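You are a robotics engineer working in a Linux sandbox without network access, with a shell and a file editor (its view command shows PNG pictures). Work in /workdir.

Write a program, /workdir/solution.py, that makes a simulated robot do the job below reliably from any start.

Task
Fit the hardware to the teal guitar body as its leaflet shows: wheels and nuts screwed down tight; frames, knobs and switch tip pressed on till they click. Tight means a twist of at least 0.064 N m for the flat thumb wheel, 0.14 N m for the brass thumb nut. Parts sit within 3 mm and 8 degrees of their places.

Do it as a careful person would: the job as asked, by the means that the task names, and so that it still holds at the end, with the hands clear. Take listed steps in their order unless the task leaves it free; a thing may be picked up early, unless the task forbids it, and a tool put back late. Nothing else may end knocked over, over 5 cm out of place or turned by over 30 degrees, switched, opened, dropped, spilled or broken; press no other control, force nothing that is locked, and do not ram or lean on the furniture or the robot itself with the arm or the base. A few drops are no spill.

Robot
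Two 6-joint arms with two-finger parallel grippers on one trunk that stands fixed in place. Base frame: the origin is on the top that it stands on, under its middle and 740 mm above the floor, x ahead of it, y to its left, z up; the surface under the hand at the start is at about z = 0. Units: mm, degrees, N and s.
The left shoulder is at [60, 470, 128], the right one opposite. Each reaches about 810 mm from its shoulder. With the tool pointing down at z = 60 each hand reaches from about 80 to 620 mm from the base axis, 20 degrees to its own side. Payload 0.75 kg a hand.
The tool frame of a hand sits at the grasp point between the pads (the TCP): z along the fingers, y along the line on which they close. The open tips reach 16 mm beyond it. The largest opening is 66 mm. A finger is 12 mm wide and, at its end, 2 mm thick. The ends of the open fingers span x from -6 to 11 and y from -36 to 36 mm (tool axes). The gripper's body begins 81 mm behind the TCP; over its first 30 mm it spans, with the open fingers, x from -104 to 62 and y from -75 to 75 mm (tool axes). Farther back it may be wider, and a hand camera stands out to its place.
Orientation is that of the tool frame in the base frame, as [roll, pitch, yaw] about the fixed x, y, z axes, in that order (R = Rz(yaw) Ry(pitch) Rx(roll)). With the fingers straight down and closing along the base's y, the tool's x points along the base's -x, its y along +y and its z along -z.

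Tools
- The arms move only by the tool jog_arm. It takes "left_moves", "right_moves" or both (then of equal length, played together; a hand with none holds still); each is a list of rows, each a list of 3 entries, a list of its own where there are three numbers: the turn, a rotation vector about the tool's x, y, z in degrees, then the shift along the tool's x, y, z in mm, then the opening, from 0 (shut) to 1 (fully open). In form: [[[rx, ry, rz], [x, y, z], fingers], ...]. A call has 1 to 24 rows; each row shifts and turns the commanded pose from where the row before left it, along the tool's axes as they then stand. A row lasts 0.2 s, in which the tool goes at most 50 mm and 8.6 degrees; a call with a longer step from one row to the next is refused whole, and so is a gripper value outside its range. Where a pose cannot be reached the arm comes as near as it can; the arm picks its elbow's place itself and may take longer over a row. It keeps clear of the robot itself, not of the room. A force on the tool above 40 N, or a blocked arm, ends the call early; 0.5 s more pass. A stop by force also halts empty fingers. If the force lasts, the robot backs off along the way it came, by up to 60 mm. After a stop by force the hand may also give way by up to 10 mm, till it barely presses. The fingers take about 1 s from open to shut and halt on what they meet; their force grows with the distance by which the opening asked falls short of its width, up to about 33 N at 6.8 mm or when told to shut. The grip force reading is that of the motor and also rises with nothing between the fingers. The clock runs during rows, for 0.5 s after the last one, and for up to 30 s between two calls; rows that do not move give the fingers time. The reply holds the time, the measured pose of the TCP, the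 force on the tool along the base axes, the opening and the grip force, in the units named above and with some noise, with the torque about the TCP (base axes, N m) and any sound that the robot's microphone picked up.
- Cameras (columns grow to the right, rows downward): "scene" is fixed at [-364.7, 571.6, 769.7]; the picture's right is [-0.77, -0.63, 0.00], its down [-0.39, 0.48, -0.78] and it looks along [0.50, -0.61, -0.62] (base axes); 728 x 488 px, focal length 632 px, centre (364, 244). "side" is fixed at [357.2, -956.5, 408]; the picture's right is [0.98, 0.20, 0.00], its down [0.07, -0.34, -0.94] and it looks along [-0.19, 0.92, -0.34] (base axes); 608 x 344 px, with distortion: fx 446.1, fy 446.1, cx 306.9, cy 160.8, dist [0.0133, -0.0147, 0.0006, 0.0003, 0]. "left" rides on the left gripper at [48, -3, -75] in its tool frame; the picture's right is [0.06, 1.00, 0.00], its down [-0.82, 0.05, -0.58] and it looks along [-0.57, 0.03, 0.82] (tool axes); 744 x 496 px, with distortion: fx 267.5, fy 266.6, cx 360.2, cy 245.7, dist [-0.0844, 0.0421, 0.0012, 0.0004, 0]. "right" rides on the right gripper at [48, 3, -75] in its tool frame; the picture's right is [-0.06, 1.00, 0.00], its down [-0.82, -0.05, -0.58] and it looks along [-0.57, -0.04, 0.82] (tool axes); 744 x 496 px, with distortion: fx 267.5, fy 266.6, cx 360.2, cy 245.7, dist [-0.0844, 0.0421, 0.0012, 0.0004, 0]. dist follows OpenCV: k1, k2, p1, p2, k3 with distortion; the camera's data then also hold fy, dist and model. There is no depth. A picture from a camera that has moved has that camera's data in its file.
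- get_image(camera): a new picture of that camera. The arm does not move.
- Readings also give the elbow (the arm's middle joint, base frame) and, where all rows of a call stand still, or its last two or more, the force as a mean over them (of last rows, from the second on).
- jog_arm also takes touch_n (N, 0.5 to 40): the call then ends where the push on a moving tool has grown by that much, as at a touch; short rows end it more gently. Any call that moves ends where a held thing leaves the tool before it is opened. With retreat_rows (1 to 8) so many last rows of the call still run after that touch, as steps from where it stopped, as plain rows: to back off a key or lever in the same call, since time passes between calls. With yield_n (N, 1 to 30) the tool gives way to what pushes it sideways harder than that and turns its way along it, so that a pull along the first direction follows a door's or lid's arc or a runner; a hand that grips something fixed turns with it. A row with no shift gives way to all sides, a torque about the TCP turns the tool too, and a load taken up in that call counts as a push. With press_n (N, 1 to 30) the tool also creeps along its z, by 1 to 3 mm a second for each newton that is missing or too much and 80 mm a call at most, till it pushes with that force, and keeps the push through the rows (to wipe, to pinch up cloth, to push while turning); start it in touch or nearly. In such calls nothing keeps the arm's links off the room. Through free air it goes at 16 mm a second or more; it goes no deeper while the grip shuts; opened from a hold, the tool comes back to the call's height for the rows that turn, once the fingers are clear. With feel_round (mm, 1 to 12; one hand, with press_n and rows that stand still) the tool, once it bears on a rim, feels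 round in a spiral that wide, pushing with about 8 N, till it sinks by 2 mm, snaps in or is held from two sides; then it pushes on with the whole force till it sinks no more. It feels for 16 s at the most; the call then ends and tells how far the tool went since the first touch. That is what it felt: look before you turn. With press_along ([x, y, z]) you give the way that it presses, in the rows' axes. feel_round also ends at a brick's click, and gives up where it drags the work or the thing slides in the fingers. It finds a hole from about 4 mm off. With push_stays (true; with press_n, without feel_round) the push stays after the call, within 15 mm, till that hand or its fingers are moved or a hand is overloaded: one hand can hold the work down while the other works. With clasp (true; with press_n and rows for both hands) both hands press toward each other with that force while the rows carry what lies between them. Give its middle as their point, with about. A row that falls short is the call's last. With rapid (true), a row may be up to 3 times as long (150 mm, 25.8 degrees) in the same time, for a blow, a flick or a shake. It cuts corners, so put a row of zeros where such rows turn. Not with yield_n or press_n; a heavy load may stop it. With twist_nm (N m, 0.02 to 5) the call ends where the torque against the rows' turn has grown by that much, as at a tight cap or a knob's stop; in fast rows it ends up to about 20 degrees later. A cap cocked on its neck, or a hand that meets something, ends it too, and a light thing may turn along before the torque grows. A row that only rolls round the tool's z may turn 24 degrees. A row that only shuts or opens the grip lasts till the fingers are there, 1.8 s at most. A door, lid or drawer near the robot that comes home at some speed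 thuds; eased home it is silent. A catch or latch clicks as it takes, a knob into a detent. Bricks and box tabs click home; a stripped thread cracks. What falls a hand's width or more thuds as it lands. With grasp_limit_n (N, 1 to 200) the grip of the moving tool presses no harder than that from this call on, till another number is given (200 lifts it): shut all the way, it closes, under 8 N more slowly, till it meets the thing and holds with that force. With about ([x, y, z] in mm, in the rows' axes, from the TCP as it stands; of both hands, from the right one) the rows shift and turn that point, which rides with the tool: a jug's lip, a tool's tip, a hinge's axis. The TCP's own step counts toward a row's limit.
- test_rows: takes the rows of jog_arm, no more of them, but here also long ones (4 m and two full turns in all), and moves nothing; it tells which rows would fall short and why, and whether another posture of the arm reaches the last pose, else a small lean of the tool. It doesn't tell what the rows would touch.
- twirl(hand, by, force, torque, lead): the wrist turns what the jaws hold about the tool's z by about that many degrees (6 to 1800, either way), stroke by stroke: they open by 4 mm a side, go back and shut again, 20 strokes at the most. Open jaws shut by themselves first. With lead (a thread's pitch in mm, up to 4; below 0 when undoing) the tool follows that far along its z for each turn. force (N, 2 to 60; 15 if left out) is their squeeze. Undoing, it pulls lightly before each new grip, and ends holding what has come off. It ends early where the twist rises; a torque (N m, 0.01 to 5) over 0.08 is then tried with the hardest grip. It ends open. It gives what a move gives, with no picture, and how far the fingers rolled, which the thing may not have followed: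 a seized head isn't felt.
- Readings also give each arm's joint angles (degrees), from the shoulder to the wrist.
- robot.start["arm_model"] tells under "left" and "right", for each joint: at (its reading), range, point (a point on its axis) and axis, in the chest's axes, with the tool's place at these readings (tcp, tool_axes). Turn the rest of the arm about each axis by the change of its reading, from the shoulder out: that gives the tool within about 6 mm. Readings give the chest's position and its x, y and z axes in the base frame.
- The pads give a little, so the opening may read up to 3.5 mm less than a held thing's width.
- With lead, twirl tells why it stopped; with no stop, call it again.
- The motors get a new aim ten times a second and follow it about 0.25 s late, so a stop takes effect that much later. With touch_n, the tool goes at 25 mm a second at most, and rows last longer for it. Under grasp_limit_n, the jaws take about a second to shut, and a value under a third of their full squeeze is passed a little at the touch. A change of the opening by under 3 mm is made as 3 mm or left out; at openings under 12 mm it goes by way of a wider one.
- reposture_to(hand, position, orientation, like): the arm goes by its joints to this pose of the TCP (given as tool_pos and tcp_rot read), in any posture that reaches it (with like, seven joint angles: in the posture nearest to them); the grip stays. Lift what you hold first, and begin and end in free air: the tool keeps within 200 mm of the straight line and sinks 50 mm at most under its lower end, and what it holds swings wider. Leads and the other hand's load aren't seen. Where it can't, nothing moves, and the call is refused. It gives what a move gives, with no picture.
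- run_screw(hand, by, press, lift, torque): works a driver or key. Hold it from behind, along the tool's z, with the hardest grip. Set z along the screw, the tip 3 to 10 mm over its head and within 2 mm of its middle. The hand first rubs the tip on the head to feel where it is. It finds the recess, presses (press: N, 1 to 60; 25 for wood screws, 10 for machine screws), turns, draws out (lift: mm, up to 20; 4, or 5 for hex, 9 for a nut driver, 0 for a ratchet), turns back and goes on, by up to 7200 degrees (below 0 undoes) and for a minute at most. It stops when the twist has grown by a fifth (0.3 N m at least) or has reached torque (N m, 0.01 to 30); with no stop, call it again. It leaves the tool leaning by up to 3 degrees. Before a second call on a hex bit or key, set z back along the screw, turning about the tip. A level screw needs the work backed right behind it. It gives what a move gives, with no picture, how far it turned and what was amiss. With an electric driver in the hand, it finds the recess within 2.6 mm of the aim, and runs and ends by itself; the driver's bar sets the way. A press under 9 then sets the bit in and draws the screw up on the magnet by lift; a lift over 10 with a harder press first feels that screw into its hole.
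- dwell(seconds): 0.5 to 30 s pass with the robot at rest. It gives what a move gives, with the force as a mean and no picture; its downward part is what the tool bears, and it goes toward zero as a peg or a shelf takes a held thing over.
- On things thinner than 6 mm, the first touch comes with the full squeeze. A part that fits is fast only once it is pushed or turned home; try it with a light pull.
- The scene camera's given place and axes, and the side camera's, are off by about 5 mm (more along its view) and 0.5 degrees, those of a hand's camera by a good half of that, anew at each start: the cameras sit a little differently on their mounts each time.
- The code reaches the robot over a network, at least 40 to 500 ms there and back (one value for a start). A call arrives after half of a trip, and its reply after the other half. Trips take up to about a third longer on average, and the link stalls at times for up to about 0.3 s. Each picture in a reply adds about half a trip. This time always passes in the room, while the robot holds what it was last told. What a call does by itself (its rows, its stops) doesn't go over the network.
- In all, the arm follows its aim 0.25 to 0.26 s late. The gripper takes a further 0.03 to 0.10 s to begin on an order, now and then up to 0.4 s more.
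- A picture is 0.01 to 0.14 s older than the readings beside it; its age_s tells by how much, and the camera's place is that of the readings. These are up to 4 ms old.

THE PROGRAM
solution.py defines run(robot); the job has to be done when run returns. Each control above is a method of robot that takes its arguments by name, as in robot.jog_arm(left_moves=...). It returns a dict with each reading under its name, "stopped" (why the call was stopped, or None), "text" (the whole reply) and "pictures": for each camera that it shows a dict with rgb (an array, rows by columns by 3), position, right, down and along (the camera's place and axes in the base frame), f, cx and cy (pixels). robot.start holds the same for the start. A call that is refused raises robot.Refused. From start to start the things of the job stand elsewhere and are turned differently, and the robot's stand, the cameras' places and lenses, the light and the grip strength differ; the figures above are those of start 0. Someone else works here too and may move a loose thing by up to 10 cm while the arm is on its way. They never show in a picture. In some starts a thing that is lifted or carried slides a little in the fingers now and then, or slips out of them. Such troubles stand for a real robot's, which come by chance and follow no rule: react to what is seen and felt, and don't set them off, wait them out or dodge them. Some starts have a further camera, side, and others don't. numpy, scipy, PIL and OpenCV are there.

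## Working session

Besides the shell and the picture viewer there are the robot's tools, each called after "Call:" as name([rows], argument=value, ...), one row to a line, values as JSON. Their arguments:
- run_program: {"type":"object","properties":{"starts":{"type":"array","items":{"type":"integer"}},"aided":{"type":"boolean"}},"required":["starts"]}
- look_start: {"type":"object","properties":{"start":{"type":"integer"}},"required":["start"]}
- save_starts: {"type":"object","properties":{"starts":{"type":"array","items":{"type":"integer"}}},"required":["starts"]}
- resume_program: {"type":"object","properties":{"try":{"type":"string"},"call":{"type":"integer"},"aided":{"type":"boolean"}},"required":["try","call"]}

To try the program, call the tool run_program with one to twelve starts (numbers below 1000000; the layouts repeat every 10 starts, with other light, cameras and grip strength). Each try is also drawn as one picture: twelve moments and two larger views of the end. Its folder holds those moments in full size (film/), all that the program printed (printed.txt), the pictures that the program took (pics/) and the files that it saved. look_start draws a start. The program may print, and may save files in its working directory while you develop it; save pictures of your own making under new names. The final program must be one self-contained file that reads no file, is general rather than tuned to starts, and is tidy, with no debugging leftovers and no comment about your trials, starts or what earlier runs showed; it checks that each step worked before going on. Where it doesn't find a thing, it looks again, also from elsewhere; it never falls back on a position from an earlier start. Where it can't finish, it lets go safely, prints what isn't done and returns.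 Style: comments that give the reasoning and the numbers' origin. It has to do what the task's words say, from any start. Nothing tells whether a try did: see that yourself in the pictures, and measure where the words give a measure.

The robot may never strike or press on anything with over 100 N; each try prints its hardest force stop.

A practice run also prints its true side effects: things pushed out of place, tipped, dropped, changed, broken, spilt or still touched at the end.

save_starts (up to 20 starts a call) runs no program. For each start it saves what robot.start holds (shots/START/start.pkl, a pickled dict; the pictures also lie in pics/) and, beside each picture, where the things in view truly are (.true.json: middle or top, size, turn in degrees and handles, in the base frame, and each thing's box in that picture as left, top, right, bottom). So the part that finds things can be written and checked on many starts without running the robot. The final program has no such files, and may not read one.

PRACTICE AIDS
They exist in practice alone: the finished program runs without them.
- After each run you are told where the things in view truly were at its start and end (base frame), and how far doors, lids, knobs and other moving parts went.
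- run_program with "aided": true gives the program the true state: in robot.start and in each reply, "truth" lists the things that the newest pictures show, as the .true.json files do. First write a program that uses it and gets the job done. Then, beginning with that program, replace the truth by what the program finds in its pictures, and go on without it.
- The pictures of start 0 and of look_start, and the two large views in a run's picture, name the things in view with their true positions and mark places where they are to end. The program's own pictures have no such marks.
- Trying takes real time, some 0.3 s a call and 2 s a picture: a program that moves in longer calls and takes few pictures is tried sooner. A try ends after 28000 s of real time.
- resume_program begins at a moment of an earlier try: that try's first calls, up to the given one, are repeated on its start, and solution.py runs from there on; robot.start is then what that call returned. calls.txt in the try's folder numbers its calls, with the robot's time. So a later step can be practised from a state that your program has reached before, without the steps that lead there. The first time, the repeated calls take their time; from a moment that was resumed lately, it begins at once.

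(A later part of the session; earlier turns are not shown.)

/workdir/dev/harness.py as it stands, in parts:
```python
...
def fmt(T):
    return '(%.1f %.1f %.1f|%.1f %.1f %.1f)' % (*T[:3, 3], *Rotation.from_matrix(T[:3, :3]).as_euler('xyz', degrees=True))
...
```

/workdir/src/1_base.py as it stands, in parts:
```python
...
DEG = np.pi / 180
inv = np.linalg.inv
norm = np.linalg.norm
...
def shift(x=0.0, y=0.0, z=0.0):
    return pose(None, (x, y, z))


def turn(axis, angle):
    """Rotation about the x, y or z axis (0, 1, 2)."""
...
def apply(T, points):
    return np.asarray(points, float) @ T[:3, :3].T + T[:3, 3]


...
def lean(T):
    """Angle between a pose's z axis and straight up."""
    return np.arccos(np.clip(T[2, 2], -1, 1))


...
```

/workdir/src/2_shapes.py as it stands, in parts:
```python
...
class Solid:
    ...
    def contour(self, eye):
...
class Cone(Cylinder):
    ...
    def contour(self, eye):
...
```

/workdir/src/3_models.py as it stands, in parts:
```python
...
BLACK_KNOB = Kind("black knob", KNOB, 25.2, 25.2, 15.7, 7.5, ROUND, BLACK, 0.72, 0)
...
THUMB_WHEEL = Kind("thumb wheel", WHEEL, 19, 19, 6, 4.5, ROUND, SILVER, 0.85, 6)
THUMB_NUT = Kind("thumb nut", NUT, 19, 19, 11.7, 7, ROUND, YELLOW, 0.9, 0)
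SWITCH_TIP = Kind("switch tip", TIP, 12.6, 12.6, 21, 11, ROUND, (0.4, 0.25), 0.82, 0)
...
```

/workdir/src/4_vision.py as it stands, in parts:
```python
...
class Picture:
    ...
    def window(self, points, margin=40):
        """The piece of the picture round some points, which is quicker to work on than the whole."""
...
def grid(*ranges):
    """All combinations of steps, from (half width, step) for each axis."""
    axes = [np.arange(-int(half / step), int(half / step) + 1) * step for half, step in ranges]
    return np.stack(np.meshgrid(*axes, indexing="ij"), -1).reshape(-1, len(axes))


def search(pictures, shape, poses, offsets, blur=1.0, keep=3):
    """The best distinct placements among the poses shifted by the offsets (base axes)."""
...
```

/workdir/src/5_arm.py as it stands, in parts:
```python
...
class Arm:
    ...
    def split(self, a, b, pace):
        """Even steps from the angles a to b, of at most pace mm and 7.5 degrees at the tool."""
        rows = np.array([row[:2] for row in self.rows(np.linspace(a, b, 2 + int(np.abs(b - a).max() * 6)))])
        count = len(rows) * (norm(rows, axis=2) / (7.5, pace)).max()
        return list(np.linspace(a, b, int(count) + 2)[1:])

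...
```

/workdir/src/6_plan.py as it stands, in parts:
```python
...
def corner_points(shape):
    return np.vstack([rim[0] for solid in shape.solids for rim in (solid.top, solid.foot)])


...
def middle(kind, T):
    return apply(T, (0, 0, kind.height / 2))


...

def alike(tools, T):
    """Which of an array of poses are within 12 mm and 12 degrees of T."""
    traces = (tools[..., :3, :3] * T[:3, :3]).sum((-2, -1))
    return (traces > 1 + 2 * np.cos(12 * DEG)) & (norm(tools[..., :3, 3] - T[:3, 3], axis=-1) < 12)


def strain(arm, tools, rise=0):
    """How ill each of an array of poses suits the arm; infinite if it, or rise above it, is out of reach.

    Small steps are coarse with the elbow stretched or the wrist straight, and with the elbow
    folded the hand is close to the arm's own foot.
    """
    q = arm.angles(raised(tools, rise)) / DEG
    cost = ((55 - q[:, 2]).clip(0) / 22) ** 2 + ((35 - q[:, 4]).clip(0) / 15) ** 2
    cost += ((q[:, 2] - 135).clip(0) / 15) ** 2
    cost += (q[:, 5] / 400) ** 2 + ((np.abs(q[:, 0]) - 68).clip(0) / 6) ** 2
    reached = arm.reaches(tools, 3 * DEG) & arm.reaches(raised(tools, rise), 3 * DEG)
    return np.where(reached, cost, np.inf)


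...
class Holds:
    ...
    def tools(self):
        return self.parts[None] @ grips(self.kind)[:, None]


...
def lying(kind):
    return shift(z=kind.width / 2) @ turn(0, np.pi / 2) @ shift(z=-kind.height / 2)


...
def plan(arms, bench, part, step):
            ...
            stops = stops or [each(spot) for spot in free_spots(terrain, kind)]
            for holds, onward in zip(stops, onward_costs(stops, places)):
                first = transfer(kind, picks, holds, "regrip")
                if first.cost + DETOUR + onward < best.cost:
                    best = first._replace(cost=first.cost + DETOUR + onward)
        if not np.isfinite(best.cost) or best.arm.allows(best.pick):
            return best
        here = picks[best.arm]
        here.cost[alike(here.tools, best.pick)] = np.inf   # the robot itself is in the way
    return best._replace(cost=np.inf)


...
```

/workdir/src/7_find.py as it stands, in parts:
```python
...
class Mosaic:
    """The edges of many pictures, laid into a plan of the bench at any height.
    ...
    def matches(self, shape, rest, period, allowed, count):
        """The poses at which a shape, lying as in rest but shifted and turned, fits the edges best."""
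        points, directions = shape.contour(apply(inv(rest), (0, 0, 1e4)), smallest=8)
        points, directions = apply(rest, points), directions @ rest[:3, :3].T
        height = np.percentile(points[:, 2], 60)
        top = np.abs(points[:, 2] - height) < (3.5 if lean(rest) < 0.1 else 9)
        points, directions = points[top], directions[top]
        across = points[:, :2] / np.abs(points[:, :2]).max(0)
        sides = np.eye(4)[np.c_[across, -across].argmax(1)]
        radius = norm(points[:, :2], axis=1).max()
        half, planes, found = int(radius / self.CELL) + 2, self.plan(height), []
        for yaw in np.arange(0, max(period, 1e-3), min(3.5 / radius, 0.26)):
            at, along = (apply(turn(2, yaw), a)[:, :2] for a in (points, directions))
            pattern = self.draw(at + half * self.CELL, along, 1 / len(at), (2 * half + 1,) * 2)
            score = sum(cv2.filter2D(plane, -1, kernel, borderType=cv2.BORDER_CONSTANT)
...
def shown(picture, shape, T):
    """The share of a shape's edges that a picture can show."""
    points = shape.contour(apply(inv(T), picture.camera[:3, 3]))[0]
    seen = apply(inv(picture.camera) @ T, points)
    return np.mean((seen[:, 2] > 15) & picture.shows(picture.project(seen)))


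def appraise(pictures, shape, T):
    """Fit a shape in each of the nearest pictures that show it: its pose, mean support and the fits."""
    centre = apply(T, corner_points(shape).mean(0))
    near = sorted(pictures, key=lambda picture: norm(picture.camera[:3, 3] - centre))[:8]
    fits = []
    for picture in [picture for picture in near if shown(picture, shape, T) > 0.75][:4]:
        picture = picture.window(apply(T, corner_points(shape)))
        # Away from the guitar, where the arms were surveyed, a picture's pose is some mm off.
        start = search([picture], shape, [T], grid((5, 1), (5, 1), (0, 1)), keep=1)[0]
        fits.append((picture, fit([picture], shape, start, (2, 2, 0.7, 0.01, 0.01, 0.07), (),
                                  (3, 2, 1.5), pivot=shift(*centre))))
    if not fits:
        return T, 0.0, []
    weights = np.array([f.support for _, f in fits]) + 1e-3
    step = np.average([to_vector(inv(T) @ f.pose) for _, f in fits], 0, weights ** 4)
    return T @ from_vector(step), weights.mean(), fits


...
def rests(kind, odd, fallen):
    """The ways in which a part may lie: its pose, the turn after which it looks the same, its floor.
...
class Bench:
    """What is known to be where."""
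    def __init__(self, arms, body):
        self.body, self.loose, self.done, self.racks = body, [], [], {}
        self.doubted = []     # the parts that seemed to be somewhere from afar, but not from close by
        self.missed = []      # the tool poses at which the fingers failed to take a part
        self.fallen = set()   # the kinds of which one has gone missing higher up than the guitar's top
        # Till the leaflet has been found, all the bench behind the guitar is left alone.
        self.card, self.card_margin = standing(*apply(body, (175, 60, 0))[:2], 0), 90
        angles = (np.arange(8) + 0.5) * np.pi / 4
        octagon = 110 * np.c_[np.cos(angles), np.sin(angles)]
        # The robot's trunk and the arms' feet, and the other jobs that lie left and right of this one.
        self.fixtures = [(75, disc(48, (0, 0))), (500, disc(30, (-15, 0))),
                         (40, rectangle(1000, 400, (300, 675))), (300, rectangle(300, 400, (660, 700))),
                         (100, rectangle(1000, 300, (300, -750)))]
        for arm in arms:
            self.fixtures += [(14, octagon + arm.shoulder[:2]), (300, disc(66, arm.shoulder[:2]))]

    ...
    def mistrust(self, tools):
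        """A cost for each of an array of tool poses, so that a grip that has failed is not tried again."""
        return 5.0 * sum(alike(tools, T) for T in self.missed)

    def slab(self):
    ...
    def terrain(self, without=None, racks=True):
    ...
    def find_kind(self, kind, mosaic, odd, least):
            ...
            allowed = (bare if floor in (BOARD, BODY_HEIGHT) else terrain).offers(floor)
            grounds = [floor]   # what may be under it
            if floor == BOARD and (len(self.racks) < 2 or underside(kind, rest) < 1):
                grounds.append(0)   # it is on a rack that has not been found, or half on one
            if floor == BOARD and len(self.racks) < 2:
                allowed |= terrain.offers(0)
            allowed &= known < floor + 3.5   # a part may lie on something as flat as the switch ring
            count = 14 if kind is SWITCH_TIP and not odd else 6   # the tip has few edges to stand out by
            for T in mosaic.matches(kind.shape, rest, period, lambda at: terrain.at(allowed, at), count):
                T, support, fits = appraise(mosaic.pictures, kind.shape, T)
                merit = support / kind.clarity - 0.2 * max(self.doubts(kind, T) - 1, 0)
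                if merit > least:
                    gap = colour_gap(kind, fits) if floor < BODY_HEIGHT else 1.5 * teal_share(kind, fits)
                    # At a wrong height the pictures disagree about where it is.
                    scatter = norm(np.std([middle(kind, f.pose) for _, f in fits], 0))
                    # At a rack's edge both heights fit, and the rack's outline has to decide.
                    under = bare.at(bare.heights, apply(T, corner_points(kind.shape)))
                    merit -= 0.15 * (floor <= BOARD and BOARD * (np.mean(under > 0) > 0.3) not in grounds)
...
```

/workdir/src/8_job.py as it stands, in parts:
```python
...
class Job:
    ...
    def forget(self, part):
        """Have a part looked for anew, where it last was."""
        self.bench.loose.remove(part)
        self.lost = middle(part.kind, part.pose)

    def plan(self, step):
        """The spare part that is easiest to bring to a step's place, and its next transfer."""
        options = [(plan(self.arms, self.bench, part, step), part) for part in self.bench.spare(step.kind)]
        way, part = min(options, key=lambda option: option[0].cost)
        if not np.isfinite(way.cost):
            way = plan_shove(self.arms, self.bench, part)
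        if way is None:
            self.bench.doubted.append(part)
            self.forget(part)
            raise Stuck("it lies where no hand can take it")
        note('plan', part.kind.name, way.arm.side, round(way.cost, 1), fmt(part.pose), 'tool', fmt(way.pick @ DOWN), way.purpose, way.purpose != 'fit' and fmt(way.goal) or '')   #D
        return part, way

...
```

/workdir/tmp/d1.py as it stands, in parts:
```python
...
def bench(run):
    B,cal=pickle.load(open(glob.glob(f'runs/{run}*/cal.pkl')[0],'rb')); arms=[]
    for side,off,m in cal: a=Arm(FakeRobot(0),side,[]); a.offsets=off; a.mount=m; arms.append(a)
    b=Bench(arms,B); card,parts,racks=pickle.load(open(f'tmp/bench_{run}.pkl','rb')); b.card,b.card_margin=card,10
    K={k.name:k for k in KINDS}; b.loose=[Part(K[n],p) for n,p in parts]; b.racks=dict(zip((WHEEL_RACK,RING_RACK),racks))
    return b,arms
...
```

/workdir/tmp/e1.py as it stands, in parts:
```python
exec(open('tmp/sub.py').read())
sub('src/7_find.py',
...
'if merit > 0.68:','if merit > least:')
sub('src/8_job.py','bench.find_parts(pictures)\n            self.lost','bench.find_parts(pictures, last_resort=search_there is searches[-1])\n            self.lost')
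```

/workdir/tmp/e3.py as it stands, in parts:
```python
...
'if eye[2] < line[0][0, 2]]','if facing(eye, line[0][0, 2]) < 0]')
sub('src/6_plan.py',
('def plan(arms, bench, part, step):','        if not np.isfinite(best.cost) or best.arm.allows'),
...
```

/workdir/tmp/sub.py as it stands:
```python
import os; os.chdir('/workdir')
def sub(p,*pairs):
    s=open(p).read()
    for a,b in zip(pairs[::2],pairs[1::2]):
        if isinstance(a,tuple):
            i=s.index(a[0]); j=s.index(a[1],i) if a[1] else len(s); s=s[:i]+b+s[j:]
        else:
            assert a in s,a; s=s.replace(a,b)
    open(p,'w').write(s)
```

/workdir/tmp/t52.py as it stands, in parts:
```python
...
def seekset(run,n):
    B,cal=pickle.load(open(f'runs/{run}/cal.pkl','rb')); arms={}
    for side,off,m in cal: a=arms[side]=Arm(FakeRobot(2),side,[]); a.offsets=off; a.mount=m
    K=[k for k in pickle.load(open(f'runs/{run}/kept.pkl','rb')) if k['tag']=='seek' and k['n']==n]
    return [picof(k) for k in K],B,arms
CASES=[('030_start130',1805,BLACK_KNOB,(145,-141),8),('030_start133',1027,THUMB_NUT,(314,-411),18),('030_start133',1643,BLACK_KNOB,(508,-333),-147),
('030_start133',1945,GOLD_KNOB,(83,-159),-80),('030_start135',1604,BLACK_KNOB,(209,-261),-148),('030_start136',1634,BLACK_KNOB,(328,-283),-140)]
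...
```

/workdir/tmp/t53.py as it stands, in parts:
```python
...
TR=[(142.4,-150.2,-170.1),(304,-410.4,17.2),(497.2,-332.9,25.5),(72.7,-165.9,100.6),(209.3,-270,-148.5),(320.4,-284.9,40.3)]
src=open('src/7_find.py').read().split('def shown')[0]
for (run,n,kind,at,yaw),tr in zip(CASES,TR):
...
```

```bash
cd /workdir && cat > tmp/t54.py <<'E'
exec(open('tmp/ld.py').read())
for kind in (SWITCH_TIP,BLACK_KNOB,THUMB_NUT,THUMB_WHEEL):
  for rest in (lying(kind),)+tuple(r[0] for r in rests(kind,True,False)[-2:]):
    points,_=kind.shape.contour(apply(inv(rest),(0,0,1e4)),smallest=8); z=apply(rest,points)[:,2]
    print(kind.name,'%.0f'%(lean(rest)/DEG),len(z),np.percentile(z,[0,20,40,60,80,100]),z.mean())
E
python3 tmp/t54.py; grep -n "class Cylinder" -A50 src/2_shapes.py
```

```text
switch tip 90 26 [ 6.3   6.3   6.3   6.3  11.15 12.59] 7.931874030986959
switch tip 70 28 [ 6.48  7.8   8.76 10.05 10.99 11.82] 9.40335411853889
switch tip 110 38 [ 5.64  7.04  8.59  9.91 14.78 17.46] 10.260487683394167
black knob 90 62 [12.62 12.62 20.27 22.6  24.24 25.2 ] 20.05694835738374
black knob 18 120 [ 4.4   8.39 15.25 17.32 19.8  22.22] 15.093062970992492
black knob 32 123 [ 7.55 11.97 14.39 18.35 23.   25.82] 16.941115895726288
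thumb nut 90 38 [ 9.51  9.51 14.02 17.45 18.51 18.97] 14.664930972077002
thumb nut 18 60 [ 3.41  5.57 11.21 12.83 15.53 16.98] 11.01442791206319
thumb nut 32 63 [ 5.85  8.93 10.27 12.7  17.34 19.96] 12.507171747130881
thumb wheel 90 26 [12.58 15.34 17.45 18.2  18.71 18.97] 17.044575921388166
thumb wheel 18 56 [ 3.41  5.38  5.94  7.68 10.44 11.56] 7.430439150852513
thumb wheel 32 56 [ 5.09  6.4   8.47  9.9  13.2  15.12] 9.554701468516019
61:class Cylinder(Solid):
62-    def __init__(self, radius, z0, z1, at=(0, 0), edges="top foot sides", top_radius=None):
63-        self.radius, self.top_radius = radius, top_radius or radius
64-        self.z0, self.z1, self.at, self.edges = z0, z1, np.array(at, float), edges
65-        self.top, self.foot = along_circle(self.top_radius, z1, at), along_circle(radius, z0, at)
66-
67-    def uprights(self, eye):
68-        off = eye[:2] - self.at
69-        widening = (self.top_radius - self.radius) / (self.z1 - self.z0)
70-        radius = self.radius + widening * (eye[2] - self.z0)
71-        if norm(off) < abs(radius) + 0.2 * abs(eye[2] - self.z1):   # seen end on
72-            return []
73-        a = np.arctan2(off[1], off[0]) + np.array([-1, 1]) * np.arccos(radius / norm(off))
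74-        return [(self.at + self.radius * d, self.at + self.top_radius * d)
75-                for d in np.c_[np.cos(a), np.sin(a)]]
76-
77-    def crossed(self, start, ray, enter, leave, margin):
78-        start = start - self.at
79-        t = np.clip(-(start * ray).sum(1) / ((ray * ray).sum(1) + 1e-9), enter, leave)
80-        return norm(start + t[:, None] * ray, axis=1) < self.top_radius + margin
81-
82-
83-class Cone(Cylinder):
84-    """The tapering end of a cylinder.  Its foot shows where it is the outline, and all round from above."""
85-
86-    def contour(self, eye):
87-        yield from super().contour(eye)
88-        points, directions = self.foot
89-        outward = (np.c_[directions[:, 1], -directions[:, 0]] * (eye - points)[:, :2]).sum(1)
90-        taper = (self.radius - self.top_radius) / (self.z1 - self.z0)
91-        from_above = norm(eye[:2]) < 0.65 * (eye[2] - self.z0)
92-        keep = ((outward < 0) | from_above) & (outward + taper * (eye[2] - self.z0) > 0)
93-        yield points[keep], directions[keep]
94-
95-
96-class Prism(Solid):
97-    def __init__(self, corners, z0, z1, edges="top foot sides"):
98-        self.corners, self.z0, self.z1, self.edges = np.array(corners, float), z0, z1, edges
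99-        self.top, self.foot = along_edges(corners, z1), along_edges(corners, z0)
100-        side = np.roll(self.corners, -1, 0) - self.corners
101-        self.normals = np.c_[side[:, 1], -side[:, 0]] / norm(side, axis=1)[:, None]
102-
103-    def uprights(self, eye):
104-        near = (self.normals * (eye[:2] - self.corners)).sum(1) > 0
105-        return [(corner, corner) for corner in self.corners[near != np.roll(near, 1)]]
106-
107-    def crossed(self, start, ray, enter, leave, margin):
108-        room = (self.normals * self.corners).sum(1) + margin - start @ self.normals.T
109-        rate = ray @ self.normals.T
110-        t = room / np.where(np.abs(rate) < 1e-9, 1e-9, rate)
111-        enter = np.maximum(enter, np.where(rate < 0, t, -np.inf).max(1))
```

```bash
cd /workdir && cat > tmp/e60.py <<'E'
exec(open('tmp/sub.py').read())
sub('src/7_find.py',
'''        height = np.percentile(points[:, 2], 60)
        top = np.abs(points[:, 2] - height) < (3.5 if lean(rest) < 0.1 else 9)
''','''        height, depth = np.percentile(points[:, 2], 60), 3.5
        if lean(rest) > 0.1:   # on its side it has edges at all heights
            height, depth = min(height, points[:, 2].mean()), 9
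        top = np.abs(points[:, 2] - height) < depth
''',
('def appraise(', '        # Away from the guitar'),
'''def close_ups(pictures, shape, T):
    """A shape's surroundings in the nearest pictures that show it."""
    rims = apply(T, corner_points(shape))
    near = sorted(pictures, key=lambda picture: norm(picture.camera[:3, 3] - rims.mean(0)))[:8]
    return [picture.window(rims) for picture in near if shown(picture, shape, T) > 0.75][:4]


def headings(pictures, kind, T):
    """The likeliest poses of a squat part on its side, of which a mosaic tells only where it lies."""
    centre, pictures = shift(*middle(kind, T)), close_ups(pictures, kind.shape, T)[:1]
    poses = [centre @ turn(2, yaw * DEG) @ inv(centre) @ T for yaw in range(0, 360, 12)]
    return search(pictures, kind.shape, poses, grid((6, 1), (6, 1), (0, 1)), keep=2) if pictures else []


def appraise(pictures, shape, T):
    """Fit a shape in each of its close-ups: its pose, mean support and the fits."""
    centre, fits = apply(T, corner_points(shape).mean(0)), []
    for picture in close_ups(pictures, shape, T):
''',
'''            for T in mosaic.matches(kind.shape, rest, period, lambda at: terrain.at(allowed, at), count):
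''','''            poses = mosaic.matches(kind.shape, rest, period, lambda at: terrain.at(allowed, at), count)
            if kind is not SWITCH_TIP and lean(rest) > 45 * DEG:
                poses = [P for T in poses for P in headings(mosaic.pictures, kind, T)]
            for T in poses:
''',
'''        return 5.0 * sum(alike(tools, T) for T in self.missed)
''','''        return 5.0 * sum((1 - apart(tools, T) / (40 * DEG)).clip(0) for T in self.missed)
''',
'''"""A cost for each of an array of tool poses, so that a grip that has failed is not tried again."""''',
'''"""A cost for each of an array of tool poses, so that a failed grip is next tried from elsewhere."""''',
"self.missed = []      # the tool poses at which the fingers failed to take a part",
"self.missed = []      # the tool poses from which the hand failed to see or to take a part")
sub('src/6_plan.py',
('def alike(', 'def strain('),
'''def apart(tools, T):
    """The angle between each of an array of poses and T; infinite for those that are somewhere else."""
    traces = (tools[..., :3, :3] * T[:3, :3]).sum((-2, -1))
    near = norm(tools[..., :3, 3] - T[:3, 3], axis=-1) < 18
    return np.where(near, np.arccos(((traces - 1) / 2).clip(-1, 1)), np.inf)


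''',
"here.cost[alike(here.tools, best.pick)] = np.inf ", "here.cost[apart(here.tools, best.pick) < 12 * DEG] = np.inf ")
sub('src/8_job.py',
'''                bench.doubted.append(part)
                self.forget(part)
                return False
''','''                bench.doubted.append(part)
                bench.missed.append(way.pick)
                self.forget(part)
                return False
''')
E
python3 tmp/e60.py && grep -n "alike" src/*.py tmp/t16.py; cat > tmp/t55.py <<'E'
exec(open('tmp/t52.py').read().split("if __name__")[0])
TR=[(142.4,-150.2,-170.1),(304,-410.4,17.2),(497.2,-332.9,25.5),(72.7,-165.9,100.6),(209.3,-270,-148.5),(320.4,-284.9,40.3)]
LOG=[]
def note(*a): LOG.append(' '.join(map(str,a)))
for (run,n,kind,at,yaw),tr in zip(CASES,TR):
    P,B,arms=seekset(run,n); LOG.clear()
    b=Bench(list(arms.values()),B); m=Mosaic(P); t=time.time()
    b.find_kind(kind,m,True,0.68)
    print(run,kind.name,tr,'%.1fs'%(time.time()-t),[(np.round(middle(kind,p.pose)),fmt(p.pose)) for p in b.loose]); print('\n'.join(LOG))
E
python3 tmp/t55.py
```

```text
src/4_vision.py:199:            # Neighbouring points err alike, so each counts as good to 1 px only.
src/7_find.py:244:    spread /= np.sqrt(len(pictures))   # they all show it from one side, and so err alike
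030_start130 black knob (142.4, -150.2, -170.1) 2.1s [(array([ 141., -142.,   13.]), '(142.4 -150.2 12.5|90.0 -0.0 -170.5)')]
   cand black knob (142.4 -150.2 12.5|90.0 -0.0 -170.5) 0.74 0.1 0.3 4
   cand black knob (142.4 -150.2 12.5|90.0 -0.0 -170.5) 0.74 0.1 0.3 4
   cand black knob (237.9 -255.3 3.9|17.8 0.0 25.6) 0.77 0.75 0.0 1
030_start133 thumb nut (304, -410.4, 17.2) 2.0s [(array([ 306., -414.,   15.]), '(304.1 -408.3 15.3|89.9 0.0 18.4)')]
   cand thumb nut (304.1 -408.3 15.3|89.9 0.0 18.4) 0.88 0.24 2.8 4
   cand thumb nut (505.3 -418.2 2.8|18.0 -0.0 -107.3) 0.69 0.56 5.1 2
030_start133 black knob (497.2, -332.9, 25.5) 2.3s [(array([ 501., -340.,   13.]), '(497.4 -332.9 12.5|89.9 0.0 24.4)'), (array([ 517., -184.,   13.]), '(524.9 -183.7 12.7|90.0 0.0 -85.2)')]
   cand black knob (497.4 -332.9 12.6|89.9 0.0 24.2) 0.84 0.18 1.1 4
   cand black knob (497.8 -332.7 12.5|89.9 -0.0 20.9) 0.82 0.17 0.9 4
   cand black knob (497.4 -332.9 12.5|89.9 0.0 24.4) 0.86 0.18 1.0 4
   cand black knob (497.8 -332.6 12.5|89.9 -0.0 20.7) 0.8 0.17 0.8 4
   cand black knob (524.8 -183.6 12.7|90.0 0.0 -85.2) 0.72 0.39 0.5 2
   cand black knob (524.8 -183.6 12.7|90.0 0.0 -85.2) 0.72 0.39 0.5 2
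   cand black knob (524.9 -183.7 12.7|90.0 0.0 -85.2) 0.75 0.39 0.6 2
   cand black knob (524.9 -183.7 12.7|90.0 0.0 -85.2) 0.75 0.39 0.7 2
   cand black knob (496.9 -333.4 18.5|89.9 0.0 24.8) 0.83 0.24 1.8 4
   cand black knob (497.5 -333.2 18.5|89.9 -0.0 20.8) 0.78 0.23 1.5 4
   cand black knob (497.5 -333.3 18.5|89.9 0.0 24.2) 0.84 0.24 1.5 4
   cand black knob (497.4 -333.2 18.5|89.9 -0.0 20.9) 0.78 0.25 1.5 4
   cand black knob (524.0 -183.9 18.6|90.1 -0.0 -85.5) 0.73 0.41 0.6 2
   cand black knob (524.0 -188.6 18.7|90.0 0.0 -85.5) 0.73 0.39 1.2 2
030_start133 gold knob (72.7, -165.9, 100.6) 2.2s [(array([  80., -164.,   13.]), '(72.7 -165.8 12.6|90.0 -0.0 99.6)')]
   cand gold knob (72.7 -165.8 12.6|90.0 -0.0 99.6) 1.05 0.17 0.4 4
   cand gold knob (88.0 -163.3 12.6|90.0 -0.0 -80.9) 0.73 0.11 0.8 4
   cand gold knob (72.7 -165.8 12.6|90.0 -0.0 99.6) 1.05 0.17 0.4 4
   cand gold knob (21.9 64.4 12.5|90.1 0.0 -72.4) 0.75 0.94 0.0 1
   cand gold knob (21.9 64.4 12.5|90.1 0.0 -72.4) 0.75 0.94 0.0 1
   cand gold knob (21.4 65.7 12.5|90.0 0.0 -71.8) 0.77 0.94 0.0 1
   cand gold knob (21.4 65.7 12.5|90.0 0.0 -71.8) 0.77 0.94 0.0 1
   cand gold knob (73.7 -166.1 18.4|90.0 -0.0 99.8) 0.94 0.18 1.4 4
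   cand gold knob (73.8 -166.0 18.4|90.0 -0.0 99.7) 0.9 0.18 1.4 4
   cand gold knob (23.9 58.6 18.5|90.0 0.0 -73.4) 0.68 0.94 0.0 1
   cand gold knob (23.9 58.5 18.5|90.0 0.0 -73.1) 0.73 0.94 0.0 1
030_start135 black knob (209.3, -270, -148.5) 2.4s [(array([ 205., -263.,   13.]), '(209.3 -270.0 12.6|90.0 0.0 -148.9)')]
   cand black knob (209.3 -270.0 12.6|90.0 0.0 -148.9) 0.96 0.43 0.5 4
   cand black knob (209.3 -270.0 12.7|90.0 0.0 -149.0) 0.95 0.43 0.4 4
   cand black knob (202.0 -257.6 12.6|90.0 0.0 29.4) 0.84 0.39 1.2 4
   cand black knob (202.2 -257.7 18.5|90.0 0.0 29.0) 0.81 0.37 1.8 4
   cand black knob (208.9 -270.5 18.6|90.1 0.0 -148.8) 0.98 0.45 1.5 4
   cand black knob (202.0 -257.8 18.5|90.0 -0.0 29.2) 0.81 0.35 1.8 4
   cand black knob (208.8 -270.5 18.6|90.1 0.0 -148.9) 0.98 0.45 1.5 4
   cand black knob (212.2 -373.3 3.8|17.9 -0.0 75.0) 0.8 0.91 1.2 3
   cand black knob (146.5 -296.5 3.8|18.0 0.0 125.8) 0.69 1.01 1.8 4
   cand black knob (218.7 -373.9 3.8|17.9 0.0 -96.2) 0.73 0.84 1.9 3
030_start136 black knob (320.4, -284.9, 40.3) 2.4s [(array([ 325., -291.,   13.]), '(320.4 -284.9 12.5|90.0 0.0 39.7)')]
   cand black knob (320.4 -284.9 12.5|90.0 0.0 39.7) 1.04 0.0 0.4 4
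   cand black knob (329.6 -296.0 12.5|90.0 -0.0 -140.1) 0.82 0.27 1.4 4
   cand black knob (320.4 -284.9 12.5|90.0 0.0 39.7) 1.03 0.0 0.4 4
   cand black knob (329.6 -295.9 12.5|90.0 0.0 -140.1) 0.82 0.26 1.4 4
   cand black knob (319.8 -285.1 18.4|90.0 0.0 39.8) 0.86 0.04 1.7 4
   cand black knob (329.1 -296.1 18.5|90.1 -0.0 -139.5) 0.71 0.28 1.6 4
   cand black knob (319.7 -285.1 18.4|89.9 0.0 40.0) 0.9 0.02 1.3 4
   cand black knob (328.9 -296.2 18.5|90.1 0.0 -139.4) 0.7 0.28 1.3 4
   cand black knob (281.4 -446.6 3.8|17.8 0.0 25.0) 0.78 0.96 0.9 4
   cand black knob (283.3 -450.5 3.8|17.9 -0.1 -160.7) 0.76 0.72 0.9 4
```

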